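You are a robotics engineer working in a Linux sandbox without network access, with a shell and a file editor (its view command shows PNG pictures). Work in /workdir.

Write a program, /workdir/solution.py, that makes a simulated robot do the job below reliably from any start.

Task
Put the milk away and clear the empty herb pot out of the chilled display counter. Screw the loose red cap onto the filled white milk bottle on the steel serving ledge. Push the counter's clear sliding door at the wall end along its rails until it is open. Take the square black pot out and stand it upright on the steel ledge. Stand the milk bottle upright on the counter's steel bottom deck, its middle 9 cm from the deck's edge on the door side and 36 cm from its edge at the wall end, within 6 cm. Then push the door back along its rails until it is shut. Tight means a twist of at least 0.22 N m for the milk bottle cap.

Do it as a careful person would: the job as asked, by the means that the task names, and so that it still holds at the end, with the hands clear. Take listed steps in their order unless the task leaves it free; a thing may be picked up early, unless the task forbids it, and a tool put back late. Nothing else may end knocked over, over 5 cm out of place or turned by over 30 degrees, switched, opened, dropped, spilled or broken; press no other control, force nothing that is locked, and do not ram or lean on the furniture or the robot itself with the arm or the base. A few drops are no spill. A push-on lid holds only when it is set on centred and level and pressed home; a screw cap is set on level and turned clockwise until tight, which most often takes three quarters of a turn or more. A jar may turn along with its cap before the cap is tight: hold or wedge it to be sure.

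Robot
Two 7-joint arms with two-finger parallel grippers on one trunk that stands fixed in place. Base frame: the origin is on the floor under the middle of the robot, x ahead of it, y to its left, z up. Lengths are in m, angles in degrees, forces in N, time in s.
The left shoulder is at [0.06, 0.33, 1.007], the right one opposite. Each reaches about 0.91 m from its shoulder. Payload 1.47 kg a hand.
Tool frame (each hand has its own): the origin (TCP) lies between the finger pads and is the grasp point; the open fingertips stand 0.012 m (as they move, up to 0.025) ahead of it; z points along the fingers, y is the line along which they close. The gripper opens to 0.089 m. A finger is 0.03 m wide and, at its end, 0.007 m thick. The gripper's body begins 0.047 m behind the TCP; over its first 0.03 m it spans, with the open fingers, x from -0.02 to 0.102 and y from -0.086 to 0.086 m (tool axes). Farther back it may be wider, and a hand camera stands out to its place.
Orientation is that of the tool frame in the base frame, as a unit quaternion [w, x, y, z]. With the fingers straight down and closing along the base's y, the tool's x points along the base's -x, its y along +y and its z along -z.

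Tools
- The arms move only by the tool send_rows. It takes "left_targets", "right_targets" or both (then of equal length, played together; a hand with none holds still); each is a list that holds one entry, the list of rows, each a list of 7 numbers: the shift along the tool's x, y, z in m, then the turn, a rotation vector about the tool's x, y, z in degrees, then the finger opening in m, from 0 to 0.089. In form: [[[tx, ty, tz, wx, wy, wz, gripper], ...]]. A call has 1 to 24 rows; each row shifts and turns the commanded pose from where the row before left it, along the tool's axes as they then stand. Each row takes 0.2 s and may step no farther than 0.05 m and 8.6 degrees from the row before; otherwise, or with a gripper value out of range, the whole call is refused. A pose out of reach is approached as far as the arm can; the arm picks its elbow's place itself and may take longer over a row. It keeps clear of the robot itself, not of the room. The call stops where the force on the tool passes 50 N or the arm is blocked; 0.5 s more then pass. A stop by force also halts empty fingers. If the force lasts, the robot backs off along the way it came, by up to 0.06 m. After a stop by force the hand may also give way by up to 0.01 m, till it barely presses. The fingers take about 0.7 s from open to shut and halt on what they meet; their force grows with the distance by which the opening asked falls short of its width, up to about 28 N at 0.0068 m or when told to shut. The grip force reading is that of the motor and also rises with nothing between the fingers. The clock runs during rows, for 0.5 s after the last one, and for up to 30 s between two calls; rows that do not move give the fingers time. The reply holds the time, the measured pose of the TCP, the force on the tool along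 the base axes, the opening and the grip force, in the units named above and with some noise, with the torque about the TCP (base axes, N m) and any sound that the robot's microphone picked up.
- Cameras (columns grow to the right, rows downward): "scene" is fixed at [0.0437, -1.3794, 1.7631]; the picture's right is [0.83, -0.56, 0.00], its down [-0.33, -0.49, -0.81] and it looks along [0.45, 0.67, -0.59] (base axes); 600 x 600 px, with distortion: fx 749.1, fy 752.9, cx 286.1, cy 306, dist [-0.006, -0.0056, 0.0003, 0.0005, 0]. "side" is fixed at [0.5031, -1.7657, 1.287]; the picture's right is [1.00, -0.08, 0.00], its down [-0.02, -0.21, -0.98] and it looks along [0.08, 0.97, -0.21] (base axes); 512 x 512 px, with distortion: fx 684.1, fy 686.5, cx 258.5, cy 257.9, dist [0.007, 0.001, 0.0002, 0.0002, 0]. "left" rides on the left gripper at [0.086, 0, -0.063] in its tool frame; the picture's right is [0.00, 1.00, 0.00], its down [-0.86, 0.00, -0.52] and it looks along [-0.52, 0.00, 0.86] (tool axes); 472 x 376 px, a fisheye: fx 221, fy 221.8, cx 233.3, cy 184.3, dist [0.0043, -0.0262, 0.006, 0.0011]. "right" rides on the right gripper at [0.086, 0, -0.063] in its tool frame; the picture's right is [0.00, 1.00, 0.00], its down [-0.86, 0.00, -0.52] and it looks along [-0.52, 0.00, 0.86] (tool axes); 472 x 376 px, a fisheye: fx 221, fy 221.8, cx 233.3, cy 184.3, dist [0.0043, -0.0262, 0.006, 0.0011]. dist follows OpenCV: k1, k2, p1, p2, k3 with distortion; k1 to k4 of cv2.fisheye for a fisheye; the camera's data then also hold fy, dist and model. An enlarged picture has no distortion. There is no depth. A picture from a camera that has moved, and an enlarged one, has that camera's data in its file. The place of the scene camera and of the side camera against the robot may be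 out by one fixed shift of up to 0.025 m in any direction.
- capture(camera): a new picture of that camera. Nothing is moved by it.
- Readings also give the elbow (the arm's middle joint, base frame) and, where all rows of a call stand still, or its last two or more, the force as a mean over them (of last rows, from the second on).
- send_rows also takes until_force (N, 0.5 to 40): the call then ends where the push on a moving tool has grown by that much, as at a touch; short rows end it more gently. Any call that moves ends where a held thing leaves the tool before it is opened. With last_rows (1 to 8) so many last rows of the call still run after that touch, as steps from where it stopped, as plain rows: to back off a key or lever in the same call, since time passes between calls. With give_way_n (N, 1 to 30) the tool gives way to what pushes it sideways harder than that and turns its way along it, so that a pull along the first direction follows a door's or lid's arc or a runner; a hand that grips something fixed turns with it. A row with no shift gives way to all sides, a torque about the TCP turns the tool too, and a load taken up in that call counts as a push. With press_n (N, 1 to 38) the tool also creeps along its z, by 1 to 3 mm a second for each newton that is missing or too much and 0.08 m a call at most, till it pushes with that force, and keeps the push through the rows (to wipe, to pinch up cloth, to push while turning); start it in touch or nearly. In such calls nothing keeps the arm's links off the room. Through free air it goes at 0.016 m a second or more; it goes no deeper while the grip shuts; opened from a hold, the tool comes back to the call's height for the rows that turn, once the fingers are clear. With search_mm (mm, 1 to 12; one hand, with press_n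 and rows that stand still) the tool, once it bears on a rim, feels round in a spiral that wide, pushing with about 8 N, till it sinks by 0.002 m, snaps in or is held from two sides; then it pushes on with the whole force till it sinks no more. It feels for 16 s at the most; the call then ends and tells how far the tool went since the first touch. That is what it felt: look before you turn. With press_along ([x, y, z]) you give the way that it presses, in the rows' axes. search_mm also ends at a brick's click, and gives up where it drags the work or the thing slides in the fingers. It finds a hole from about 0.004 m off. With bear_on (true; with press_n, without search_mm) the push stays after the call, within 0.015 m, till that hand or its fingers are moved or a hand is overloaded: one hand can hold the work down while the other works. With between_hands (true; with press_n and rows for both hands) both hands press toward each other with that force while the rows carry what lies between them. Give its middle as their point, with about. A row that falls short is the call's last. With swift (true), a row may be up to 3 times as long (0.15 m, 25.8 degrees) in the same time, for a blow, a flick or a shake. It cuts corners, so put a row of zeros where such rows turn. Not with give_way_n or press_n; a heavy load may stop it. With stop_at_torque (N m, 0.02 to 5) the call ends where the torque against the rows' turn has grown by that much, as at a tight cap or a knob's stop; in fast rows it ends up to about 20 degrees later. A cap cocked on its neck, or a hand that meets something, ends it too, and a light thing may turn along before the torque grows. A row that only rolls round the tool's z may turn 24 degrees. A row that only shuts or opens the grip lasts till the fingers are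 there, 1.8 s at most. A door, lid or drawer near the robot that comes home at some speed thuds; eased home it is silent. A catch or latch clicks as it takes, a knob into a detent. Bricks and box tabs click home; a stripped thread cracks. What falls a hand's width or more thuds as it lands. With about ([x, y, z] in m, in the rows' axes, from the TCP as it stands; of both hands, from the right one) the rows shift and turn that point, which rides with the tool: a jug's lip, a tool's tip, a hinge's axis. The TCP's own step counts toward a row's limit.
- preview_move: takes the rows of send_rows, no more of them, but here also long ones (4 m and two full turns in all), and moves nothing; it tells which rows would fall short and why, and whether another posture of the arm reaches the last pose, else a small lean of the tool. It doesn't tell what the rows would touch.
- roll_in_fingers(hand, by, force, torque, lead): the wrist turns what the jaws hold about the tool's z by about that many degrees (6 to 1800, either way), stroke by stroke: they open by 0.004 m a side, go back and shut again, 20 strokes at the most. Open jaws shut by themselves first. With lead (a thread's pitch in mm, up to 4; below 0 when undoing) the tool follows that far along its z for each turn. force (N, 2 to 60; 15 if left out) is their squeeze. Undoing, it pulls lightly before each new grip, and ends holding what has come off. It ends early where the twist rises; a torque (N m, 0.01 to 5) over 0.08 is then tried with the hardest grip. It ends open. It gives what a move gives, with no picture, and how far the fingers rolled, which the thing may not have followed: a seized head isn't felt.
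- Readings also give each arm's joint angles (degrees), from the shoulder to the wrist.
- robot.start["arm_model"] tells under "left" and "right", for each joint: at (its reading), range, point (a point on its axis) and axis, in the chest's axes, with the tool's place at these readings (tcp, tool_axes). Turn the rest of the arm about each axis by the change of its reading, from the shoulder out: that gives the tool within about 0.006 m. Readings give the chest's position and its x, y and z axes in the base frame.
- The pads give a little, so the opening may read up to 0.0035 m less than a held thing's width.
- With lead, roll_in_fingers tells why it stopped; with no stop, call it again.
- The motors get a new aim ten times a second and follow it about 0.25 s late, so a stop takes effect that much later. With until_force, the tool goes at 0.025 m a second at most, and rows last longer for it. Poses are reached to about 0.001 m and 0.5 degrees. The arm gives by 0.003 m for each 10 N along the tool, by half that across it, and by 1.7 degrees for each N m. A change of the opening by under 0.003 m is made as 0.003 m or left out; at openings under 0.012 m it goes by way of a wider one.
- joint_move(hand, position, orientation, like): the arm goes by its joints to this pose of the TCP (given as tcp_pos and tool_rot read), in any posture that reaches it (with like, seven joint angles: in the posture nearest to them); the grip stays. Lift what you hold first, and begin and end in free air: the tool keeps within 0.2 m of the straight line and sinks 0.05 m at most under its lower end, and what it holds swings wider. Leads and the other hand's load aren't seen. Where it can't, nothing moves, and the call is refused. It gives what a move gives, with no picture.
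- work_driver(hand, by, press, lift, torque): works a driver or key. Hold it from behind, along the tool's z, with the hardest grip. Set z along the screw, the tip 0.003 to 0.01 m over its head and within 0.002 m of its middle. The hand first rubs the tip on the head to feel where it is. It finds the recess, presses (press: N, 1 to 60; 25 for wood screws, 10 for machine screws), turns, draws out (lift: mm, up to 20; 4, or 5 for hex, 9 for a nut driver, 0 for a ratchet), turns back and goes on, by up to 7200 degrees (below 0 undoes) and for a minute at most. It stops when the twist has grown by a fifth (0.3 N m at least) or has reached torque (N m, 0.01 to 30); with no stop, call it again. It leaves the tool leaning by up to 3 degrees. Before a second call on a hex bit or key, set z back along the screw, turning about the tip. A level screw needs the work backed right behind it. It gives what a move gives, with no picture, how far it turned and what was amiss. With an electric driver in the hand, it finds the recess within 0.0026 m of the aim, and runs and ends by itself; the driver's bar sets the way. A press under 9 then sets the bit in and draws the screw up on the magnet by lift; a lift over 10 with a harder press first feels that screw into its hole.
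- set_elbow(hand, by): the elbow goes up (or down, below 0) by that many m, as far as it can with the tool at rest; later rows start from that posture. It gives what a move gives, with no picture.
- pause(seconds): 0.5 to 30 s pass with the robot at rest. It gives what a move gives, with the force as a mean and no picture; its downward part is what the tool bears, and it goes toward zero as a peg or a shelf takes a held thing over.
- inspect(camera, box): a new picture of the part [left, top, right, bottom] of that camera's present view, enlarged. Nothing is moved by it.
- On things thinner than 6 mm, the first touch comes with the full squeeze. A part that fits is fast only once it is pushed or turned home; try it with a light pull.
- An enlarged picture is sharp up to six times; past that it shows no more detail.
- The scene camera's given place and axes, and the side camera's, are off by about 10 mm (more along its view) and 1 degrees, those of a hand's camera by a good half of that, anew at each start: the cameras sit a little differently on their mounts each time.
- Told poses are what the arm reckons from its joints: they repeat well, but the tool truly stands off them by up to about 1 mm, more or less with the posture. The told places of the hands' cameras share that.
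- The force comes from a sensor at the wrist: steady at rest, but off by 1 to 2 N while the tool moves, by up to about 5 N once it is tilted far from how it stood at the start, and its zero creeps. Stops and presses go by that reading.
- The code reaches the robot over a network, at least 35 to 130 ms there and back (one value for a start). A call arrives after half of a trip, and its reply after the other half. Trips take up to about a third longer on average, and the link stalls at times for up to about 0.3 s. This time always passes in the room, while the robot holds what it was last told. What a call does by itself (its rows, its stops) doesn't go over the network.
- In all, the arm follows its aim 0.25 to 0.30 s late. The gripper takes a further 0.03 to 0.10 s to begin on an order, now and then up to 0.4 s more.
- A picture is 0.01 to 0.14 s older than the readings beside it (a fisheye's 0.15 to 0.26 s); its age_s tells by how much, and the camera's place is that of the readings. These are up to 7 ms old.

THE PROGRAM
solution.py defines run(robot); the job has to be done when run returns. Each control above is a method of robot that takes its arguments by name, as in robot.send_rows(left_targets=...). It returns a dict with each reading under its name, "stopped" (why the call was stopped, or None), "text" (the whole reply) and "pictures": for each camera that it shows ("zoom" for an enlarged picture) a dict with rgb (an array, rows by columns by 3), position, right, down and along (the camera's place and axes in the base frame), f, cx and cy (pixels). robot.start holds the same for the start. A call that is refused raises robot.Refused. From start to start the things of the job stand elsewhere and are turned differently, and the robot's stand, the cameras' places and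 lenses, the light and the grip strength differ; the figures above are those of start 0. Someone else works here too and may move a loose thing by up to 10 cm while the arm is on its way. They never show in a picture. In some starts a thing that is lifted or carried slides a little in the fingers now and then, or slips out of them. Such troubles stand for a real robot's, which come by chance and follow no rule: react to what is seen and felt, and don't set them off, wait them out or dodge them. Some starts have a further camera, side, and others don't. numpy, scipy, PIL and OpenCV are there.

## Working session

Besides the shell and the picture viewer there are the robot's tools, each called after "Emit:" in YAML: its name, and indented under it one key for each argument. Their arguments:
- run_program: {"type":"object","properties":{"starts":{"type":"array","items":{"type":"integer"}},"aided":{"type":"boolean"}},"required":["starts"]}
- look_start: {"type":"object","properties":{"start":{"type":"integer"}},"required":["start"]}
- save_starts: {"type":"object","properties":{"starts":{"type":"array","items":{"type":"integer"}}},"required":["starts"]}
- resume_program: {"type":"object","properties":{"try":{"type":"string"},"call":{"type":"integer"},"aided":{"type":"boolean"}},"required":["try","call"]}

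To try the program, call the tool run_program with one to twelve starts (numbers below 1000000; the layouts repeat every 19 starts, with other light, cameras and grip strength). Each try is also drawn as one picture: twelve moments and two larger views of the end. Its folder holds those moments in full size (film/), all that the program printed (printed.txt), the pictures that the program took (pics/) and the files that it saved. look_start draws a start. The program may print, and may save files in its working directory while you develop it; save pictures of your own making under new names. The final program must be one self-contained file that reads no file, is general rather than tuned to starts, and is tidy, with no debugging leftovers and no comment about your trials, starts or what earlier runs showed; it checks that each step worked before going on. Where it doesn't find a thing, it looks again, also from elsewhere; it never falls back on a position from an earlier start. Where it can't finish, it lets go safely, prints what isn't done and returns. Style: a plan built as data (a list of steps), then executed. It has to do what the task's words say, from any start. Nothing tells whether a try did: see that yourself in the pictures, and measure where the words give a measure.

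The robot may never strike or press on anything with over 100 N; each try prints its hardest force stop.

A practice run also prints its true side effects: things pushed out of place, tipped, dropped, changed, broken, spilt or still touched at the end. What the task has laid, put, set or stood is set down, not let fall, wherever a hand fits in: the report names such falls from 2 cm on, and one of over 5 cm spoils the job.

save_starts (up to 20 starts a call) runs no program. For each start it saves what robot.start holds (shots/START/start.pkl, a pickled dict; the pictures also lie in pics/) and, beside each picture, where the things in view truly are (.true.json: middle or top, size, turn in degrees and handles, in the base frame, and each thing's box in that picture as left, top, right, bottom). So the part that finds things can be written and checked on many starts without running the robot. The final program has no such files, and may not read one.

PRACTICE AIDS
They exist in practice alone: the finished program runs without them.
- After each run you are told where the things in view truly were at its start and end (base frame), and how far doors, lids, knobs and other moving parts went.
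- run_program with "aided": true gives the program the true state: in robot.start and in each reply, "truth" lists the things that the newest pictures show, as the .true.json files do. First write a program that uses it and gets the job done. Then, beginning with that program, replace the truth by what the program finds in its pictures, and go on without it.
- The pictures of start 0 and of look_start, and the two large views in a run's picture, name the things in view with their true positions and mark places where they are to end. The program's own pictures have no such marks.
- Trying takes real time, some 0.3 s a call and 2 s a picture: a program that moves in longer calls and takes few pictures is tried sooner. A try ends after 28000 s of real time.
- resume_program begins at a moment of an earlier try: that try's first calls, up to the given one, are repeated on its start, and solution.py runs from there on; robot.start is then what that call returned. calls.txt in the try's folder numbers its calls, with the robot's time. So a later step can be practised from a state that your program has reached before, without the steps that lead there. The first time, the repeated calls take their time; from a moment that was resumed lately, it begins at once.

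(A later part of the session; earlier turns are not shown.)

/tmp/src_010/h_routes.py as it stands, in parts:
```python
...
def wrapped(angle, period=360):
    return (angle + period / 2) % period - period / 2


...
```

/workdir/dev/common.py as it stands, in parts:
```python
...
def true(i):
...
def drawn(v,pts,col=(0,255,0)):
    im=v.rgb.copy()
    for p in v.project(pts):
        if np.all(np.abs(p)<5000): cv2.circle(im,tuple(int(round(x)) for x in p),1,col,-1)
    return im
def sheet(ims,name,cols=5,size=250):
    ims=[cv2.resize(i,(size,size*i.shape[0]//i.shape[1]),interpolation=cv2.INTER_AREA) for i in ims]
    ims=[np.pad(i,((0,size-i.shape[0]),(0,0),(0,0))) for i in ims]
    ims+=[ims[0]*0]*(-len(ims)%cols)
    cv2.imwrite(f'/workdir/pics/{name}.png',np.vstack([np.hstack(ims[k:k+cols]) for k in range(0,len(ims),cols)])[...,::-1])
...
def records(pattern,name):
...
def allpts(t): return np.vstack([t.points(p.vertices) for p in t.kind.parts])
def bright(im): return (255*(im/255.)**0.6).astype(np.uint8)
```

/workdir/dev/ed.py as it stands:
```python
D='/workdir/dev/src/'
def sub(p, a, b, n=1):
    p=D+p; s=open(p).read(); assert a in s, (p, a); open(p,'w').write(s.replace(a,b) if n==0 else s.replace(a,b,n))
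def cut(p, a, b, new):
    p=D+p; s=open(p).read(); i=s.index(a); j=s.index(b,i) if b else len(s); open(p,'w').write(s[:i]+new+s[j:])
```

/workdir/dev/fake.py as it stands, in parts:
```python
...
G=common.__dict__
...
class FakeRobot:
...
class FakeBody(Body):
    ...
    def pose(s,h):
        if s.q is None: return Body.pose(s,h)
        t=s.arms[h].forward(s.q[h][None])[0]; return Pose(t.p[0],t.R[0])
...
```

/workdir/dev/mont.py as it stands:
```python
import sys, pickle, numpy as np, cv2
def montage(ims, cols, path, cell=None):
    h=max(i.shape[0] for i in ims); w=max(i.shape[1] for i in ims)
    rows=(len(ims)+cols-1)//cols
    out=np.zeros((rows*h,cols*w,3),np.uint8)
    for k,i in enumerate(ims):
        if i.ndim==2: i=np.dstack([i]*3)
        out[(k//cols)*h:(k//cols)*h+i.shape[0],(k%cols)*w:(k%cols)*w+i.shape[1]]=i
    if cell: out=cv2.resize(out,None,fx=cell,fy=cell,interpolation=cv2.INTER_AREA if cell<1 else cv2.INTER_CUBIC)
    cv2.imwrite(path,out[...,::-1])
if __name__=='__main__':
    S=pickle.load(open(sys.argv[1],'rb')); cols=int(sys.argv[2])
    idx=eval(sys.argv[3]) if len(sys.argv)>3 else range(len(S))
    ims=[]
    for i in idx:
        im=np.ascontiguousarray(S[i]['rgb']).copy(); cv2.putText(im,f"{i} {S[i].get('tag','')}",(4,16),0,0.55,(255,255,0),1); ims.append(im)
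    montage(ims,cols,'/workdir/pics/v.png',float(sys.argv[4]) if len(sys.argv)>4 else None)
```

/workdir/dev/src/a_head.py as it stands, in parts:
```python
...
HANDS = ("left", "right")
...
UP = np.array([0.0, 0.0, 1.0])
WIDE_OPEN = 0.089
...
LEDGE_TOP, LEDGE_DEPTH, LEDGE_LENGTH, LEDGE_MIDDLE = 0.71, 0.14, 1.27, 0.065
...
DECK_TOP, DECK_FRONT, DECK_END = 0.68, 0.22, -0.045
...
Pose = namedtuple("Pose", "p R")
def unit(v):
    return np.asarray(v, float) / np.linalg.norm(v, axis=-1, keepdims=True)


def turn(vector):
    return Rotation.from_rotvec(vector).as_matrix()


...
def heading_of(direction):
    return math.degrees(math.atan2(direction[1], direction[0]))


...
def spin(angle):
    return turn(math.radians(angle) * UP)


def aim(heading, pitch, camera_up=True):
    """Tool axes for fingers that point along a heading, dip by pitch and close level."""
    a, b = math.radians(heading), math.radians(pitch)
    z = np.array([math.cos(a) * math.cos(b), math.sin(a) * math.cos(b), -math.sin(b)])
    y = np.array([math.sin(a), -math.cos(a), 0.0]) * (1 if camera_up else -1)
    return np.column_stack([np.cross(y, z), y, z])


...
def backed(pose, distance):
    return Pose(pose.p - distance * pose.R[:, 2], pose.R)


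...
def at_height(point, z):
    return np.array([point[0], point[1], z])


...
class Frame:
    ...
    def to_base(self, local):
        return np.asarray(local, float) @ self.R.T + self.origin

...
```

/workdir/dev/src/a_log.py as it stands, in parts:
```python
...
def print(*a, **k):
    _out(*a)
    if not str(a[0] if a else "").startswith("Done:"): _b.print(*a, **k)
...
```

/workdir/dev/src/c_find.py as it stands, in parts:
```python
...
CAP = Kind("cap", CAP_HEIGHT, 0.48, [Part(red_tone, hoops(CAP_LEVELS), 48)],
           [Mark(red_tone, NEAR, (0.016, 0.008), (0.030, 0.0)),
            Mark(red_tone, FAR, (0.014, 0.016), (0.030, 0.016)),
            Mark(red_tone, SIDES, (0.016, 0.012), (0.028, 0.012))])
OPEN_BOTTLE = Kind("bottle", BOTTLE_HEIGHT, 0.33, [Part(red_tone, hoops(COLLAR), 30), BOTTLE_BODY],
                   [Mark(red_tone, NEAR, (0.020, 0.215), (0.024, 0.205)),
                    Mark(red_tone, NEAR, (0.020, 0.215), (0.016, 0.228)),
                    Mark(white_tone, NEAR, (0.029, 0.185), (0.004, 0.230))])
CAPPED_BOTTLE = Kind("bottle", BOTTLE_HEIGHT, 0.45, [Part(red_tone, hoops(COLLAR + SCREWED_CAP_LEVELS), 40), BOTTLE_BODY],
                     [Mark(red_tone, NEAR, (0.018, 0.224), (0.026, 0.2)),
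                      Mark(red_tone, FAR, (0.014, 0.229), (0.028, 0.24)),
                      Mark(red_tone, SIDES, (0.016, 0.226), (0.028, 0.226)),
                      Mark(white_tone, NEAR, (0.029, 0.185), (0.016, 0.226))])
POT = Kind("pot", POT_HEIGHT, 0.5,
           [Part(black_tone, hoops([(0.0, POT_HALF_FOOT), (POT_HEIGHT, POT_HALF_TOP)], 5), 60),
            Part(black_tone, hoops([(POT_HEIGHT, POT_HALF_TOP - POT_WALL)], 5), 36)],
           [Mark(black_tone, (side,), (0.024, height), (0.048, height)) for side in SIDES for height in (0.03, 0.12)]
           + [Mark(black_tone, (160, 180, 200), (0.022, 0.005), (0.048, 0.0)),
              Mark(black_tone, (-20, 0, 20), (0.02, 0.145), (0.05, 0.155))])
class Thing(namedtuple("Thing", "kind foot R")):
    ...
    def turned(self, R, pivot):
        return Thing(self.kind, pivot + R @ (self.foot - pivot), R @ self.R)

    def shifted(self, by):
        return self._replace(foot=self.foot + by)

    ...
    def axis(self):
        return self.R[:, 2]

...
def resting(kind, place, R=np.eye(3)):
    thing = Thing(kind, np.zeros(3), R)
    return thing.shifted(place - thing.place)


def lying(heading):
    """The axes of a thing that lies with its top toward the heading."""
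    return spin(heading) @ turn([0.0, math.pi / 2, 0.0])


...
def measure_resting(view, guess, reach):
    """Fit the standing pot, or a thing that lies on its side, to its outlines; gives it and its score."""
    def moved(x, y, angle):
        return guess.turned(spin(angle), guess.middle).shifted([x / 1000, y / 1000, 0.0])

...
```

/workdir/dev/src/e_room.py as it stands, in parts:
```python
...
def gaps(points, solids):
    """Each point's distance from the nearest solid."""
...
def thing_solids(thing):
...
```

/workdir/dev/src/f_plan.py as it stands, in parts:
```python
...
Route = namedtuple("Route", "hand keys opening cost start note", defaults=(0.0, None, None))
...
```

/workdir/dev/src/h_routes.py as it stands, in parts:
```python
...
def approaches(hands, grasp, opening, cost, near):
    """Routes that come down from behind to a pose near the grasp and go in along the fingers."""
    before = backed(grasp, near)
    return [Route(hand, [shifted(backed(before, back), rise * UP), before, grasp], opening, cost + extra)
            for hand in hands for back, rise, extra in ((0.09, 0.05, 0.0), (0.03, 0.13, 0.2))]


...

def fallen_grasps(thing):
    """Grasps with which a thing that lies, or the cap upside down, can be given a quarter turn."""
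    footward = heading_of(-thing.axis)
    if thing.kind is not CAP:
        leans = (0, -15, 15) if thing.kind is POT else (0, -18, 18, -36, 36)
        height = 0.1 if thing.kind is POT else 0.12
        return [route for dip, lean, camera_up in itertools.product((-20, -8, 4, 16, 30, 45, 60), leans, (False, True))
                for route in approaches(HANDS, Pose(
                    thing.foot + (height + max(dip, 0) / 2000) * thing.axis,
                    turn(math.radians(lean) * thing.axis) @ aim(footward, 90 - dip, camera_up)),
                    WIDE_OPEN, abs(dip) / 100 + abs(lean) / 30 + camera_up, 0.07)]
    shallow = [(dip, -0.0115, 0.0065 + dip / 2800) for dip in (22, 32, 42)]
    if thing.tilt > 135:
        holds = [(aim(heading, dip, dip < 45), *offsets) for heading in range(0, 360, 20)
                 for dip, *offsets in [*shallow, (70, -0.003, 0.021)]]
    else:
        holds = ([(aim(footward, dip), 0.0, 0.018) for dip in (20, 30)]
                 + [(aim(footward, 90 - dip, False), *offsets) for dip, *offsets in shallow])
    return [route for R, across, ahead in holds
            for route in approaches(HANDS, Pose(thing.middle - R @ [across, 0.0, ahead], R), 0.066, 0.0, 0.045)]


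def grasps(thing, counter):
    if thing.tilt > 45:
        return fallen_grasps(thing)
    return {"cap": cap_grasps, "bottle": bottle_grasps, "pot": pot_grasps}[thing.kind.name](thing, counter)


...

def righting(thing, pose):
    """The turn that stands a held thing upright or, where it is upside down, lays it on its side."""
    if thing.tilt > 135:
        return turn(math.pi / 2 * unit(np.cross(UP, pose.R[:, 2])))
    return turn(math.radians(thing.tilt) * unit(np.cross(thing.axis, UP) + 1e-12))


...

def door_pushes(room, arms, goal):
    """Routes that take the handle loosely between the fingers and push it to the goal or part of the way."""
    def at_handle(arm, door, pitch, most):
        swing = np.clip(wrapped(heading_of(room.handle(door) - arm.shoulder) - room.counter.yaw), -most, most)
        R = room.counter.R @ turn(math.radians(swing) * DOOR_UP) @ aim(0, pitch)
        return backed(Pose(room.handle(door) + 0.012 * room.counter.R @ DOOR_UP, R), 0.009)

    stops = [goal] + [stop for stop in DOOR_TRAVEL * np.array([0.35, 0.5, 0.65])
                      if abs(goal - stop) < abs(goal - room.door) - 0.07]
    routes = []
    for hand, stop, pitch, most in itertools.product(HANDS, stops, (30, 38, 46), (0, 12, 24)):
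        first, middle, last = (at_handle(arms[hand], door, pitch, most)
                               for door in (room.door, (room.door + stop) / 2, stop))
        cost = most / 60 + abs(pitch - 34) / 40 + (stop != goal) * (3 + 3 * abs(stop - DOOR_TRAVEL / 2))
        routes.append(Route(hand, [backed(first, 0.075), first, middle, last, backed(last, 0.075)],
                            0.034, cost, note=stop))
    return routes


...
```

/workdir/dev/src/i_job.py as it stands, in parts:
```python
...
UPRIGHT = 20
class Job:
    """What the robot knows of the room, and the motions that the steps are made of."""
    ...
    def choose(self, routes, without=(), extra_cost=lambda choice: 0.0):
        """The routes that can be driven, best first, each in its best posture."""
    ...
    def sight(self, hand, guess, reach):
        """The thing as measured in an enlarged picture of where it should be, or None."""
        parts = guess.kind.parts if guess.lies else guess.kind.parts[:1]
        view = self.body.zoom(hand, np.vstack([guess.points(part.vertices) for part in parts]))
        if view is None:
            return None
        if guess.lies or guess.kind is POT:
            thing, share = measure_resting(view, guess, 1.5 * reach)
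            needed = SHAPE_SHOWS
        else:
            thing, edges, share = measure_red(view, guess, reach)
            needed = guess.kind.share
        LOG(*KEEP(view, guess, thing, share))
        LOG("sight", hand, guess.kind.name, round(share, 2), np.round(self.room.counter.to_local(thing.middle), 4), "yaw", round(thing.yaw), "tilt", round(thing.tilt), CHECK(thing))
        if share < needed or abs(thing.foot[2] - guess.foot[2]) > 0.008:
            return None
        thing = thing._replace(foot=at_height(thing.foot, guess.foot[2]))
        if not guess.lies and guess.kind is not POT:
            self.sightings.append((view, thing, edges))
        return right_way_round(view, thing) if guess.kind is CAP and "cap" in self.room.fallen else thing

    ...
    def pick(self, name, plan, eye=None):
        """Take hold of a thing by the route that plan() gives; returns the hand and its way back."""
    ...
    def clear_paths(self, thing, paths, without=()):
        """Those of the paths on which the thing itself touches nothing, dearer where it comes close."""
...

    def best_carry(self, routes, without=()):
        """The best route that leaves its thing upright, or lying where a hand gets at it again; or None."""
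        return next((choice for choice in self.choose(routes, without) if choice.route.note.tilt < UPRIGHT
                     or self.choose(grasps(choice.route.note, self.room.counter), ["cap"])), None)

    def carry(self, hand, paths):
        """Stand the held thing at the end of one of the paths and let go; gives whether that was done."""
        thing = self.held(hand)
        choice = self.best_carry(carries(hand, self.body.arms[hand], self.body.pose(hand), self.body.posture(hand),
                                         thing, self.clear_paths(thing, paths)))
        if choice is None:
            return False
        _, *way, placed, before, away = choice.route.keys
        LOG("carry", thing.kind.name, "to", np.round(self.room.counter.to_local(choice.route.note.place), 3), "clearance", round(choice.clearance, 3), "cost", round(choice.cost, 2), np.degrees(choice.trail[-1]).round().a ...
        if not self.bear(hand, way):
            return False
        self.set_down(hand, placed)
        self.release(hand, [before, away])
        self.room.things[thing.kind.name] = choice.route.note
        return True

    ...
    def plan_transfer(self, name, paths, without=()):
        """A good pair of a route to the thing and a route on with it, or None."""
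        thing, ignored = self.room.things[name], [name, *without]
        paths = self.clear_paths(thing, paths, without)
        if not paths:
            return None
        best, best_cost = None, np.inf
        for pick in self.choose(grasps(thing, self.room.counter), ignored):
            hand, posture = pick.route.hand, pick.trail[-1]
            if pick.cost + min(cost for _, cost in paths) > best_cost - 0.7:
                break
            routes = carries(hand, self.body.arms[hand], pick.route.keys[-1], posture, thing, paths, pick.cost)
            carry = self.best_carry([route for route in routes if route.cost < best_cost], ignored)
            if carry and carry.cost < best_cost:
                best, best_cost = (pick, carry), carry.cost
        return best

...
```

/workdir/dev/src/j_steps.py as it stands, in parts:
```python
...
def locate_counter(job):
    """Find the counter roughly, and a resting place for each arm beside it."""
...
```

Emit:
run_program:
  starts: [0,1,2,3,5,15]
  aided: true

```text
start 0: the program ran to its end; ended at 185 s after 116 calls; force stops 0; side effects: none; picture: runs/018_start0/film.png
truly, at the start (base frame, m): milk bottle middle [0.558, -0.043, 0.825], turned -79.0 degrees; wall end sliding door middle [0.774, 0.001, 0.964], slid to 0.0 (shut 0.0, open 0.54); square herb pot middle [0.849, 0.043, 0.755], turned -123.0 degrees; steel serving ledge top [0.555, -0.312, 0.71], turned 0.0 degrees; display counter deck top [0.93, -0.312, 0.68], turned 0.0 degrees; milk bottle cap middle [0.55, -0.25, 0.718], turned 0.0 degrees
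truly, at the end (base frame, m): milk bottle middle [0.558, -0.043, 0.825], turned -79.0 degrees; wall end sliding door middle [0.774, -0.538, 0.964], slid to 0.5395 (shut 0.0, open 0.54); square herb pot middle [0.549, 0.084, 0.785], turned -158.0 degrees; steel serving ledge top [0.555, -0.312, 0.71], turned 0.0 degrees; display counter deck top [0.93, -0.312, 0.68], turned 0.0 degrees
truly, parts that move: wall end sliding door slides from 0 (shut) to 540 (open) mm: 0 at the start, 0 to 539.5 on the way, 539.5 at the end; swing stopper turns from 0 (shut) to 125 (open) degrees: 116.4 at the start, 116.4 to 116.4 on the way, 116.4 at the end; swing stopper turns from 0 (shut) to 125 (open) degrees: 116.4 at the start, 116.4 to 116.4 on the way, 116.4 at the end; swing stopper turns from 0 (shut) to 125 (open) degrees: 115.4 at the start, 115.4 to 115.4 on the way, 115.4 at the end; swing stopper turns from 0 (shut) to 125 (open) degrees: 120.4 at the start, 120.4 to 120.4 on the way, 120.4 at the end; aisle end sliding door slides from 0 (shut) to 540 (open) mm: 0 at the start, 0 to 0 on the way, 0 at the end
staged drop at [ 0.12  -0.25   0.758]

start 1: the program ran to its end; ended at 224 s after 159 calls; force stops 0; side effects: black pot tipped; black pot was dropped, not set down; picture: runs/018_start1/film.png
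truly, at the start (base frame, m): milk bottle middle [0.628, -0.067, 0.825], turned -71.0 degrees; wall end sliding door middle [0.824, 0.051, 0.964], slid to 0.0 (shut 0.0, open 0.54); square herb pot middle [0.871, 0.176, 0.755], turned 11.0 degrees; steel serving ledge top [0.605, -0.263, 0.71], turned 0.0 degrees; display counter deck top [0.98, -0.263, 0.68], turned 0.0 degrees
truly, at the end (base frame, m): milk bottle middle [0.628, -0.067, 0.825], turned -71.0 degrees; wall end sliding door middle [0.824, -0.488, 0.964], slid to 0.5395 (shut 0.0, open 0.54); square herb pot middle [0.892, 0.191, 0.712], turned 4.0 degrees; steel serving ledge top [0.605, -0.263, 0.71], turned 0.0 degrees; display counter deck top [0.98, -0.263, 0.68], turned 0.0 degrees
truly, parts that move: wall end sliding door slides from 0 (shut) to 540 (open) mm: 0 at the start, 0 to 539.5 on the way, 539.5 at the end; aisle end sliding door slides from 0 (shut) to 540 (open) mm: 0 at the start, 0 to 0 on the way, 0 at the end; swing stopper turns from 0 (shut) to 125 (open) degrees: 116.4 at the start, 116.4 to 116.4 on the way, 116.4 at the end; swing stopper turns from 0 (shut) to 125 (open) degrees: 115.4 at the start, 115.4 to 115.4 on the way, 115.4 at the end; swing stopper turns from 0 (shut) to 125 (open) degrees: 115.4 at the start, 115.4 to 116.4 on the way, 116.4 at the end
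staged drop at [ 0.17  -0.181  0.758]
Trouble: there is no way to get at the pot.
Trouble: there is no way to get at the pot.
Trouble: there is no way to get at the pot.
Trouble: there is no way to get at the pot.
Trouble: there is no way to get at the pot.
Not done: stand the herb pot on the ledge

start 2: the program ran to its end; ended at 253 s after 198 calls; force stops 0; side effects: black pot tipped; black pot was dropped, not set down; picture: runs/018_start2/film.png
truly, at the start (base frame, m): milk bottle middle [0.533, -0.072, 0.825], turned -45.0 degrees; wall end sliding door middle [0.774, 0.001, 0.964], slid to 0.0 (shut 0.0, open 0.54); square herb pot middle [0.761, -0.06, 0.755], turned -164.0 degrees; steel serving ledge top [0.555, -0.312, 0.71], turned 0.0 degrees; display counter deck top [0.93, -0.312, 0.68], turned 0.0 degrees; milk bottle cap middle [0.55, -0.25, 0.718], turned 0.0 degrees
truly, at the end (base frame, m): milk bottle middle [0.533, -0.072, 0.825], turned -45.0 degrees; wall end sliding door middle [0.774, -0.538, 0.964], slid to 0.5395 (shut 0.0, open 0.54); square herb pot middle [0.828, 0.128, 0.712], turned -141.0 degrees; steel serving ledge top [0.555, -0.312, 0.71], turned 0.0 degrees; display counter deck top [0.93, -0.312, 0.68], turned 0.0 degrees
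truly, parts that move: wall end sliding door slides from 0 (shut) to 540 (open) mm: 0 at the start, 0 to 539.5 on the way, 539.5 at the end; swing stopper turns from 0 (shut) to 125 (open) degrees: 116.4 at the start, 116.4 to 116.4 on the way, 116.4 at the end; swing stopper turns from 0 (shut) to 125 (open) degrees: 115.4 at the start, 115.4 to 115.4 on the way, 115.4 at the end; swing stopper turns from 0 (shut) to 125 (open) degrees: 120.4 at the start, 120.4 to 120.4 on the way, 120.4 at the end; aisle end sliding door slides from 0 (shut) to 540 (open) mm: 0 at the start, 0 to 0 on the way, 0 at the end
staged drop at [ 0.225 -0.25   0.758]
Trouble: there is no way to get at the pot.
Trouble: there is no way to get at the pot.
Trouble: there is no way to get at the pot.
Trouble: there is no way to get at the pot.
Trouble: there is no way to get at the pot.
Not done: stand the herb pot on the ledge

start 3: the program ran to its end; ended at 174 s after 114 calls; force stops 0; side effects: none; picture: runs/018_start3/film.png
truly, at the start (base frame, m): milk bottle middle [0.542, -0.038, 0.825], turned -1.0 degrees; wall end sliding door middle [0.774, 0.001, 0.964], slid to 0.0 (shut 0.0, open 0.54); square herb pot middle [0.805, -0.03, 0.755], turned -137.0 degrees; steel serving ledge top [0.555, -0.312, 0.71], turned 0.0 degrees; display counter deck top [0.93, -0.312, 0.68], turned 0.0 degrees
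truly, at the end (base frame, m): milk bottle middle [0.542, -0.038, 0.825], turned -1.0 degrees; wall end sliding door middle [0.774, -0.538, 0.964], slid to 0.5395 (shut 0.0, open 0.54); square herb pot middle [0.554, 0.067, 0.785], turned -163.0 degrees; steel serving ledge top [0.555, -0.312, 0.71], turned 0.0 degrees; display counter deck top [0.93, -0.312, 0.68], turned 0.0 degrees
truly, parts that move: wall end sliding door slides from 0 (shut) to 540 (open) mm: 0 at the start, 0 to 539.5 on the way, 539.5 at the end; swing stopper turns from 0 (shut) to 125 (open) degrees: 116.4 at the start, 116.4 to 116.4 on the way, 116.4 at the end; swing stopper turns from 0 (shut) to 125 (open) degrees: 116.4 at the start, 116.4 to 116.4 on the way, 116.4 at the end; swing stopper turns from 0 (shut) to 125 (open) degrees: 115.4 at the start, 115.4 to 115.4 on the way, 115.4 at the end; swing stopper turns from 0 (shut) to 125 (open) degrees: 120.4 at the start, 120.4 to 120.4 on the way, 120.4 at the end; aisle end sliding door slides from 0 (shut) to 540 (open) mm: 0 at the start, 0 to 0 on the way, 0 at the end
staged drop at [ 0.12  -0.251  0.758]

start 5: the program ran to its end; ended at 150 s after 100 calls; force stops 0; side effects: none; picture: runs/018_start5/film.png
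truly, at the start (base frame, m): milk bottle middle [0.583, -0.031, 0.825], turned -6.0 degrees; wall end sliding door middle [0.774, 0.051, 0.964], slid to 0.0 (shut 0.0, open 0.54); square herb pot middle [0.841, 0.127, 0.755], turned 178.0 degrees; steel serving ledge top [0.555, -0.263, 0.71], turned 0.0 degrees; display counter deck top [0.93, -0.263, 0.68], turned 0.0 degrees
truly, at the end (base frame, m): milk bottle middle [0.583, -0.031, 0.825], turned -6.0 degrees; wall end sliding door middle [0.774, -0.488, 0.964], slid to 0.5395 (shut 0.0, open 0.54); square herb pot middle [0.566, 0.197, 0.785], turned -150.0 degrees; steel serving ledge top [0.555, -0.263, 0.71], turned 0.0 degrees; display counter deck top [0.93, -0.263, 0.68], turned 0.0 degrees; milk bottle cap middle [0.55, -0.2, 0.718], turned 0.0 degrees
truly, parts that move: wall end sliding door slides from 0 (shut) to 540 (open) mm: 0 at the start, 0 to 539.5 on the way, 539.5 at the end; aisle end sliding door slides from 0 (shut) to 540 (open) mm: 0 at the start, 0 to 0 on the way, 0 at the end; swing stopper turns from 0 (shut) to 125 (open) degrees: 116.4 at the start, 116.4 to 116.4 on the way, 116.4 at the end; swing stopper turns from 0 (shut) to 125 (open) degrees: 115.4 at the start, 115.4 to 115.4 on the way, 115.4 at the end; swing stopper turns from 0 (shut) to 125 (open) degrees: 116.4 at the start, 116.4 to 116.4 on the way, 116.4 at the end
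staged drop at [ 0.12  -0.18   0.757]

start 15: the program ran to its end; ended at 203 s after 140 calls; force stops 0; side effects: black pot tipped; black pot was dropped, not set down; picture: runs/018_start15/film.png
truly, at the start (base frame, m): milk bottle middle [0.564, -0.089, 0.825], turned 92.0 degrees; wall end sliding door middle [0.774, 0.051, 0.964], slid to 0.0 (shut 0.0, open 0.54); square herb pot middle [0.857, 0.077, 0.755], turned 97.0 degrees; steel serving ledge top [0.555, -0.263, 0.71], turned 0.0 degrees; display counter deck top [0.93, -0.263, 0.68], turned 0.0 degrees
truly, at the end (base frame, m): milk bottle middle [0.564, -0.089, 0.825], turned 92.0 degrees; wall end sliding door middle [0.774, -0.488, 0.964], slid to 0.5395 (shut 0.0, open 0.54); square herb pot middle [0.821, 0.171, 0.712], turned 112.0 degrees; steel serving ledge top [0.555, -0.263, 0.71], turned 0.0 degrees; display counter deck top [0.93, -0.263, 0.68], turned 0.0 degrees
truly, parts that move: wall end sliding door slides from 0 (shut) to 540 (open) mm: 0 at the start, 0 to 539.5 on the way, 539.5 at the end; aisle end sliding door slides from 0 (shut) to 540 (open) mm: 0 at the start, 0 to 0 on the way, 0 at the end; swing stopper turns from 0 (shut) to 125 (open) degrees: 116.4 at the start, 116.4 to 116.4 on the way, 116.4 at the end; swing stopper turns from 0 (shut) to 125 (open) degrees: 120.4 at the start, 120.4 to 120.4 on the way, 120.4 at the end; swing stopper turns from 0 (shut) to 125 (open) degrees: 116.4 at the start, 116.4 to 116.4 on the way, 116.4 at the end
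staged drop at [ 0.2   -0.251  0.758]
Trouble: there is no way to get at the pot.
Trouble: there is no way to get at the pot.
Trouble: there is no way to get at the pot.
Trouble: there is no way to get at the pot.
Trouble: there is no way to get at the pot.
Not done: stand the herb pot on the ledge
```

```bash
cd /workdir; for s in 1 2 15; do grep -A200 "staged drop" runs/018_start$s/log.txt | grep "sight\|fallen\|TRUE" | cut -c1-130 | head -6; echo; done; cd dev; cat > t32.py <<'E'
from common import *
ims=[]
for r in ('1','2','15'):
    S=records('018_start'+r,'sights'); s=[s for s in S if s['found'].lies and s['share']>.5][-1]
    print(r,heading_of(s['found'].axis),s['share'])
    ims+=[bright(drawn(s['view'],allpts(s['found']))), cv2.imread(sorted(glob.glob(f'/workdir/runs/018_start{r}/film/*'))[-1])[...,::-1]]
sheet(ims[::2]+ims[1::2],'v',3,400)
E
python t32.py
```

```text
   # TRUE square herb pot [0.711, 0.198, 0.828] -> [0.892, 0.191, 0.712] t 170.0
   # sight left pot 0.17 [ 0.1548 -0.1969  0.785 ] yaw 29 tilt 0 err [-198.4  -10.2] true tilt 89
   # sight left pot 0.27 [ 0.2774 -0.1995  0.755 ] yaw 14 tilt 0 err [-75.9 -12.9] true tilt 89
   # sight left pot 0.27 [ 0.5172 -0.229   0.755 ] yaw 2 tilt 0 err [163.9 -42.6] true tilt 89
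   # sight left pot 0.25 [ 0.5367 -0.0747  0.755 ] yaw 6 tilt 0 err [183.6 111.7] true tilt 89
   # sight left pot 0.56 [ 0.3478 -0.1874  0.714 ] yaw -177 tilt 90 err [-5.4 -0.9] true tilt 89

   # TRUE square herb pot [0.715, 0.073, 0.833] -> [0.828, 0.128, 0.712] t 169.1
   # sight left pot 0.03 [ 0.2116 -0.2374  0.755 ] yaw 6 tilt 0 err [-128.1  -40.2] true tilt 89
   # sight left pot 0.36 [ 0.292 -0.207  0.755] yaw 21 tilt 0 err [-47.8  -9.5] true tilt 89
   # sight left pot 0.29 [ 0.2922 -0.1993  0.755 ] yaw 1 tilt 0 err [-47.6  -1.8] true tilt 89
   # sight left pot 0.32 [ 0.0997 -0.5082  0.785 ] yaw 20 tilt 0 err [-238.8 -311.5] true tilt 89
   # sight left pot 0.28 [ 0.3354 -0.2347  0.714 ] yaw -36 tilt 90 err [ -4.3 -37. ] true tilt 89

   # TRUE square herb pot [0.691, 0.127, 0.833] -> [0.821, 0.171, 0.712] t 123.0
   # sight left pot 0.15 [ 0.2208 -0.2506  0.755 ] yaw 20 tilt 0 err [-111.   -44.3] true tilt 89
   # sight left pot 0.32 [ 0.2539 -0.2395  0.755 ] yaw 15 tilt 0 err [-77.8 -33.3] true tilt 89
   # sight left pot 0.24 [ 0.5046 -0.2348  0.755 ] yaw 0 tilt 0 err [172.8 -29.4] true tilt 89
   # sight left pot 0.29 [ 0.2135 -0.232   0.714 ] yaw 6 tilt 90 err [-118.3  -25.7] true tilt 89
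   # sight left pot 0.38 [ 0.3493 -0.1987  0.714 ] yaw -157 tilt 90 err [17.7  7.1] true tilt 89

1 -178.94243156703013 0.5011966824531555
2 21.372868718572036 0.6440487504005432
15 -162.37215543021387 0.6251241564750671
```

View /workdir/pics/v.png

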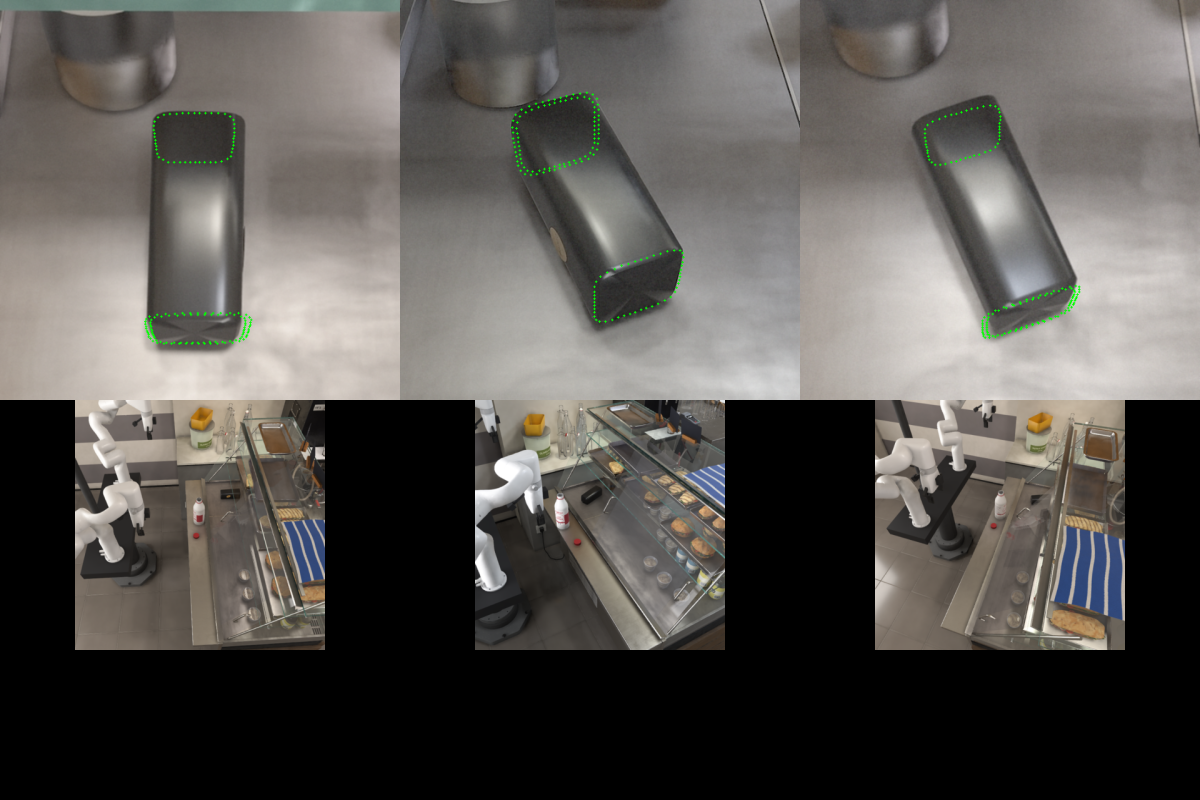

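```bash
cd /workdir/dev; cat > t32.py <<'E'
from common import *
for r in ('1','2','15'):
    row=[]
    for s in records('018_start'+r,'sights'):
        if not s['guess'].lies or np.linalg.norm(s['found'].middle-s['true']['centre'])>.03: continue
        g=s['guess']; g2=g.turned(spin(180),g.middle)
        if g.axis[0]<0: g,g2=g2,g
        a,b=(measure_resting(s['view'],x,0.027) for x in (g,g2))
        row.append('%.2f/%.2f(%.0f)'%(a[1],b[1],1000*np.linalg.norm(a[0].middle-s['true']['centre'])))
    print(r,' '.join(row[:14]))
E
python t32.py; cat t26.py; cat fake.py | head -150
```

```text
1 0.61/0.56(4) 0.93/0.57(4) 0.94/0.47(4) 0.77/0.49(10) 0.75/0.54(3) 0.92/0.57(3) 0.93/0.49(4) 0.64/0.33(19) 0.93/0.53(3) 0.93/0.51(3) 0.93/0.59(4) 0.93/0.50(4)
2 0.48/0.29(28) 0.48/0.34(24) 0.56/0.28(22) 0.59/0.58(4) 0.64/0.59(3) 0.63/0.59(3) 0.29/0.27(21) 0.64/0.59(2)
15 0.41/0.38(27) 0.88/0.61(2) 0.78/0.59(2) 0.77/0.59(2) 0.76/0.58(2) 0.79/0.62(3) 0.79/0.63(3) 0.78/0.59(3) 0.76/0.62(3) 0.76/0.63(3)
import sys; A=sys.argv[1:]; sys.argv=['x','0','0']
exec(open('fake.py').read())
for i in (0,):
    T=true(i); F=T['counter']; r=FakeRobot(i); r.W=dict(counter=F)
    G['find_counter']=lambda v:(F,1.0); job=Job(r); locate_counter(job); job.room.door=.54
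    kind=POT if A[0]=='pot' else CAPPED_BOTTLE
    if kind is POT: job.room.things['bottle']=resting(OPEN_BOTTLE,F.to_base([.06,-.6,LEDGE_TOP]))
    for place in ([.26,-.3,DECK_TOP],[.33,-.3,DECK_TOP],[.07,-.3,LEDGE_TOP]):
      out=[]; t0=time.time()
      for hd in range(-180,180,30):
        th=job.room.things[kind.name]=resting(kind,F.to_base(place),lying(F.yaw+hd+180))
        picks=job.choose(grasps(th,F),[kind.name]); p=job.plan_transfer(kind.name,paths_down)
        out.append(f"{hd}:{len(picks)}/{p and round(p[1].cost,1)}")
      print(kind.name,place[0],' '.join(out),round(time.time()-t0))
"""Kinematic stand-in for testing the planner: python fake.py first last [random]"""
from common import *
import common, sys
G=common.__dict__
class Refused(Exception): pass
class FakeRobot:
    Refused=Refused
    def __init__(s,i): s.start=start(i%19)
class FakeBody(Body):
    def __init__(s,robot):
        s.q=None; Body.__init__(s,robot); s.q={h:np.radians(robot.start[h+'_joint angles']) for h in HANDS}; s.w={h:0.089 for h in HANDS}
        s.hops=0; s.least=1; s.tw=0; s.W=robot.W; s.job=None; s.hold={}
    def pose(s,h):
        if s.q is None: return Body.pose(s,h)
        t=s.arms[h].forward(s.q[h][None])[0]; return Pose(t.p[0],t.R[0])
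    def posture(s,h): return s.q[h].copy()
    def width(s,h): return s.w[h]
    def force(s,h): return np.zeros(3)
    def torque(s,h): return np.array([0,0,s.tw])
    def hop(s,h,q): s.q[h]=q.copy(); s.hops+=1; return True
    def picture(s,h): return None
    def send(s,h,steps,**o):
        t=s.pose(h)
        for st in steps:
            t=Pose(t.p+t.R@st[:3],t.R@turn(np.radians(st[3:])))
            q,ok=s.arms[h].solve(Pose(t.p[None],t.R[None]),s.q[h][None],8)
            if not ok[0]: s.W['short']=s.W.get('short',0)+1; LOG('short',h,np.degrees(q[0]).round(),s.W['counter'].to_local(t.p).round(3))
            s.q[h]=q[0]
            if s.hold.get(h,(None,))[0]=='door' and 'until_force' in o:
                d=HANDLE_SHUT[1]-s.W['counter'].to_local(t.p+0.009*t.R[:,2])[1]
                if d>0.5455 or d<-0.0055: return 'stop'
        if h in s.hold and s.hold[h][0]!='door':
            n,th,t0=s.hold[h]; t=s.pose(h)
            s.W[n]=th.turned(t.R@t0.R.T,t0.p).shifted(t.p-t0.p)
        if 'until_force' in o and h in s.hold and s.hold[h][0]!='door':
            th=s.W[s.hold[h][0]]; low=th.place[2]-floor(s.W,th)
            if low<-0.001:
                t=s.pose(h); s.send(h,[[*(-low*UP@t.R),0,0,0]]); return 'touch'
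        return None
    def grip(s,h,op):
        s.openings[h]=op; s.w[h]=op; t=s.pose(h)
        if op==0:
            for n,w,r in (('cap',.041,.03),('bottle',.077,.04),('pot',.06,.065)):
                if n in s.W and np.linalg.norm(t.p-s.W[n].middle)<r and not any(v[0]==n for v in s.hold.values()):
                    s.w[h]=w; s.hold[h]=(n,s.W[n],t); return w
            s.w[h]=0.011; s.hold[h]=('door',)
        elif op>0.03 and h in s.hold:
            n=s.hold.pop(h)[0]
            if n in('bottle','pot','cap'):
                th=s.W[n]
                if n=='cap' and th.foot[2]>0.9: del s.W['cap']
                else:
                    if abs(th.place[2]-floor(s.W,th))>0.004: LOG('DROPPED',n,th.place[2]); s.W['short']=99
                    s.W[n]=resting(th.kind,at_height(th.place,floor(s.W,th)),th.R)
        return s.w[h]
def floor(W,th): return LEDGE_TOP if W['counter'].to_local(th.middle)[0]<0.15 else DECK_TOP
Job.has_slid=lambda s,h,m:False
G['top_marks']=lambda v,t:()
def look(self,hand,kind):
    t=self.body.W[kind.name]._replace(kind=kind); v=self.body.view_at(hand,self.body.pose(hand))
    vis=v.shows(v.project(t.points())).mean()
    if vis<0.6 or np.linalg.norm(v.p-t.foot)>0.7:
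        LOG('NOT SEEN',kind.name,hand,round(vis,2)); self.body.W['unseen']=self.body.W.get('unseen',[])+[kind.name]; return None
    self.room.things[kind.name]=t; return t
Job.look=look
G['Body']=FakeBody
def one(i,rand):
    T=true(i%19); F=T['counter']; r=FakeRobot(i)
    W=r.W=dict(counter=F,cap=resting(CAP,at_height(T['cap'],LEDGE_TOP)),bottle=resting(OPEN_BOTTLE,at_height(T['bottle'],LEDGE_TOP)),pot=resting(POT,at_height(T['pot'],DECK_TOP),spin(T['potyaw'])))
    if rand:
        g=np.random.default_rng(i)
        W['pot']=Thing(POT,F.to_base([g.uniform(.25,.40),g.uniform(-.47,-.068),DECK_TOP]),spin(g.uniform(0,360)))
        while True:
            b=np.array([g.uniform(.035,.095),g.uniform(-.56,-.27),LEDGE_TOP]); c=np.array([g.uniform(.03,.1),g.uniform(-.67,-.48),LEDGE_TOP])
            if np.linalg.norm(b-c)>0.075: break
        W['bottle']=resting(OPEN_BOTTLE,F.to_base(b)); W['cap']=resting(CAP,F.to_base(c))
    g=np.random.default_rng(i+1000)
    if 'flip' in sys.argv: W['cap']=resting(CAP,W['cap'].place,turn([math.pi,0,0]))
    if 'edge' in sys.argv: W['cap']=resting(CAP,W['cap'].place,lying(g.uniform(0,360)))
    if 'lypot' in sys.argv: W['pot']=resting(POT,F.to_base([g.uniform(.26,.38),g.uniform(-.42,-.14),DECK_TOP]),lying(g.uniform(0,360)))
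    desc=' '.join(f"{n}{np.round(F.to_local(W[n].foot)[:2],2)}" for n in('cap','bottle','pot'))+f" yaw {wrapped(W['pot'].yaw-F.yaw,90):.0f} sh {np.round(F.to_local([0.06,0.33,0])[:2],2)}"
    G['find_counter']=lambda v:(F,1.0); G['refine_counter']=lambda v,f,g:(F,1.0); G['calibrate']=lambda s,m:(m,{})
    FakeBody.picture=lambda s,h:s.first_views[h]
    def seat(job,hand):
        job.body.glide(hand,[shifted(job.body.pose(hand),-0.055*UP)]); return job.body.pose(hand).p[2]
    G['seat_cap']=seat
    def turn_(job,hand,u): job.body.send(hand,[[0,0,0,0,0,8]]*int(min(290,roll_room(job.body.arms[hand],job.body.posture(hand))[0]-10)/8)); job.body.glide(hand,[shifted(job.body.pose(hand),-0.003*UP)]); return 0.5,270
    G['turn_cap']=turn_
    logs=[]; G['LOG']=lambda *a:logs.append(' '.join(map(str,a))); globals()['LOG']=G['LOG']
    job=Job(r); t=time.time(); res='ok'
    for st in PLAN:
        if 'lybottle' in sys.argv and st.action is put_milk_in:
            W['bottle']=resting(CAPPED_BOTTLE,*((F.to_base([g.uniform(.29,.36),g.uniform(-.42,-.25),DECK_TOP]),lying(F.yaw+g.uniform(-110,110))) if i%2 else (F.to_base([.07,g.uniform(-.55,-.4),LEDGE_TOP]),lying(F.yaw+g.choice([-90,90])+g.uniform(-10,10)))))
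        G['print']=lambda *a:logs.append('!! '+str(a[0]))
        good=perform(job,st); G['print']=builtins.print
        if not good: res=f'FAIL {st.what}'; break
    desc+=' end '+' '.join(f"{n}{np.round(F.to_local(W[n].foot)[:2],2)}" for n in('bottle','pot'))
    print(i,res,desc,f"hops {job.body.hops} short {W.get('short',0)} unseen {W.get('unseen')} {time.time()-t:.0f}s",flush=True)
    if any(l.startswith('!!') for l in logs) or 'v' in sys.argv: print('\n'.join('      '+l[:200] for l in logs if not l.startswith(('counter','mounts','turned','door short'))))
for i in (range(int(sys.argv[1]),int(sys.argv[2])) if ',' not in sys.argv[1] else map(int,filter(None,sys.argv[1].split(',')))): one(i,'random' in sys.argv)
```

```bash
cd /workdir/dev; cat > /tmp/e.py <<'E'
import sys; sys.path.insert(0,'/workdir/dev')
from ed import *
sub('i_job.py','''            thing, share = measure_resting(view, guess, 1.5 * reach)
''','''            turns = (0, 180) if guess.lies and guess.kind is POT else (0,)
            thing, share = max((measure_resting(view, guess.turned(spin(angle), guess.middle), 1.5 * reach)
                                for angle in turns), key=lambda found: found[1])
''')
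cut('h_routes.py','def fallen_grasps','def grasps(','''def lying_grasps(thing):
    """Grasps on the lying pot or bottle: those with which it can be stood up, and some at its foot end."""
    topward, height = heading_of(thing.axis), 0.1 if thing.kind is POT else 0.12
    holds = [(aim(topward + 180, 90 - dip, camera_up), height + max(dip, 0) / 2000, abs(dip) / 100 + camera_up)
             for dip in (-20, -8, 4, 16, 30, 45, 60) for camera_up in (False, True)]
    holds += [(aim(topward, pitch, pitch < 55), 0.026, 1.0) for pitch in (25, 38, 50, 62) if thing.kind is POT]
    leans = (0, -15, 15) if thing.kind is POT else (0, -18, 18, -36, 36)
    return [route for (R, along, cost), lean in itertools.product(holds, leans) for route in approaches(
        HANDS, Pose(thing.foot + along * thing.axis, turn(math.radians(lean) * thing.axis) @ R),
        WIDE_OPEN, cost + abs(lean) / 30, 0.07)]


def tipped_cap_grasps(cap):
    """Grasps with which the cap, on its side or upside down, can be given a quarter turn."""
    footward = heading_of(-cap.axis)
    shallow = [(dip, -0.0115, 0.0065 + dip / 2800) for dip in (22, 32, 42)]
    if cap.lies:
        holds = ([(aim(footward, dip), 0.0, 0.018) for dip in (20, 30)]
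                 + [(aim(footward, 90 - dip, False), *offsets) for dip, *offsets in shallow])
    else:
        holds = [(aim(heading, dip, dip < 45), *offsets) for heading in range(0, 360, 20)
                 for dip, *offsets in [*shallow, (70, -0.003, 0.021)]]
    return [route for R, across, ahead in holds
            for route in approaches(HANDS, Pose(cap.middle - R @ [across, 0.0, ahead], R), 0.066, 0.0, 0.045)]


''')
sub('h_routes.py','        return fallen_grasps(thing)','        return tipped_cap_grasps(thing) if thing.kind is CAP else lying_grasps(thing)')
cut('h_routes.py','def righting(','def door_pushes','''def turnings(arm, pose, thing, goal, counter):
    """Ways to turn a held thing: (the turn after the lift, the swing on the way to the goal, the cost).

    It is stood upright or, where it is upside down, laid on its side. From the deck, a thing
    that lies may also be laid along the ledge, where it is easier to get at.
    """
    if thing.tilt > 135:
        righting = turn(math.pi / 2 * unit(np.cross(UP, pose.R[:, 2])))
    else:
        righting = turn(math.radians(thing.tilt) * unit(np.cross(thing.axis, UP) + 1e-12))
    straight = wrapped(heading_of(goal - arm.shoulder) - heading_of(righting @ pose.R[:, 2]))
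    if thing.tilt < 45:
        return [(righting, swing, abs(swing) / 150) for swing in {0.0, *(straight + np.array([0, -20, 20, -45, 45]))}]
    ways = [(spin(swing) @ righting, 0.0, abs(swing) / 150)
            for swing in {0.0, *(straight + np.array([0, -20, 20, -45, 45, -60, 60, -80, 80]))}]
    if thing.lies and thing.place[2] < LEDGE_TOP - 0.015 < goal[2]:
        swings = wrapped(counter.yaw + np.array([-108, -90, -72, 72, 90, 108]) - heading_of(thing.axis))
        ways += [(np.eye(3), swing, 2.5 + abs(swing) / 150) for swing in swings]
    return ways


def carries(hand, arm, pose, posture, thing, paths, counter, cost=0.0):
    """Routes for a hand that holds the thing: up, along each path, turning on the way, and back off it."""
    routes = []
    for feet, path_cost in paths:
        walked = np.cumsum(np.linalg.norm(np.diff([thing.place, *feet], axis=0)[:, :2], axis=1))
        for righting, swing, turn_cost in turnings(arm, pose, thing, feet[-1], counter):
            turns = [spin(swing * share) @ righting for share in walked / max(walked[-1], 0.01)]
            things = [resting(thing.kind, foot, R @ thing.R) for foot, R in zip(feet, turns)]
            keys = [Pose(moved.foot + R @ (pose.p - thing.foot), R @ pose.R) for moved, R in zip(things, turns)]
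            lifted = Pose(at_height(pose.p, max(pose.p[2], keys[0].p[2])), pose.R)
            before = backed(keys[-1], 0.075)
            for back, rise, extra in ((0.08, 0.05, 0.0), (0.02, 0.13, 0.2)):
                routes.append(Route(hand, [pose, lifted, *keys, before, shifted(backed(before, back), rise * UP)],
                                    WIDE_OPEN, cost + path_cost + turn_cost + extra, posture, things[-1]))
    return routes


''')
sub('i_job.py','''thing, self.clear_paths(thing, paths)))''','''thing, self.clear_paths(thing, paths), self.room.counter))''')
sub('i_job.py','''            routes = carries(hand, self.body.arms[hand], pick.route.keys[-1], posture, thing, paths, pick.cost)''',
'''            routes = carries(hand, self.body.arms[hand], pick.route.keys[-1], posture,
                             thing, paths, self.room.counter, pick.cost)''')
cut('i_job.py','    def best_carry','    def carry(','''    def best_carry(self, routes, without=()):
        """The best route that leaves its thing upright, or lying free where a hand gets at it again; or None."""
        def serves(thing):
            if thing.tilt < UPRIGHT:
                return True
            ignored = [thing.kind.name, *without]
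            others = [solid for name, other in self.room.things.items() if name not in ignored
                      for solid in thing_solids(other)]
            return (gaps(thing.middle, others) > thing.kind.height / 2 + 0.03
                    and self.choose(grasps(thing, self.room.counter), ignored))

        return next((choice for choice in self.choose(routes, without) if serves(choice.route.note)), None)

''')
E
python /tmp/e.py; cat > t26.py <<'E'
import sys; A=sys.argv[1:]; sys.argv=['x','0','0']
exec(open('fake.py').read())
for i in map(int,A[1:]):
    T=true(i); F=T['counter']; r=FakeRobot(i); r.W=dict(counter=F)
    G['find_counter']=lambda v:(F,1.0); job=Job(r); locate_counter(job); job.room.door=.54
    kind=POT if A[0]=='pot' else CAPPED_BOTTLE
    if kind is POT: job.room.things['bottle']=resting(OPEN_BOTTLE,F.to_base([.06,-.6,LEDGE_TOP]))
    for place in ([.27,-.25,DECK_TOP],[.345,-.2,DECK_TOP],[.345,-.35,DECK_TOP]):
      out=[]; t0=time.time()
      for hd in (-150,-90,-60,-30,0,30,60,90,180):
        th=job.room.things[kind.name]=resting(kind,F.to_base(place),lying(F.yaw+hd))
        picks=job.choose(grasps(th,F),[kind.name]); p=job.plan_transfer(kind.name,paths_down)
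        out.append(f"{hd}:{len(picks)}/{p and round(p[1].cost,1)}{'L' if p and p[1].route.note.lies else ''}")
      print(i,kind.name,place[:2],' '.join(out),round(time.time()-t0),flush=True)
E
export OMP_NUM_THREADS=1; python t26.py pot 0 > /tmp/o0 & python t26.py pot 1 > /tmp/o1; wait; cat /tmp/o0 /tmp/o1
```

```text
0 pot [0.27, -0.25] -150:27/2.2 -90:0/None -60:4/5.9L -30:8/7.1L 0:26/5.3L 30:13/7.0L 60:6/5.9L 90:0/None 180:47/2.0 40
0 pot [0.345, -0.2] -150:13/7.7L -90:0/None -60:0/None -30:9/8.2L 0:6/None 30:17/8.1L 60:0/None 90:0/None 180:6/None 35
0 pot [0.345, -0.35] -150:9/7.9L -90:0/None -60:4/10.7L -30:17/8.4L 0:12/None 30:9/8.3L 60:0/None 90:0/None 180:12/None 30
1 pot [0.27, -0.25] -150:12/2.3 -90:0/None -60:2/7.0L -30:7/7.1L 0:14/5.4L 30:9/7.0L 60:2/7.8L 90:0/None 180:26/2.1 31
1 pot [0.345, -0.2] -150:8/9.0L -90:0/None -60:0/None -30:9/8.3L 0:6/None 30:8/8.6L 60:0/None 90:0/None 180:6/None 23
1 pot [0.345, -0.35] -150:2/12.5L -90:0/None -60:0/None -30:11/8.6L 0:4/None 30:4/9.9L 60:0/None 90:0/None 180:4/None 31
```

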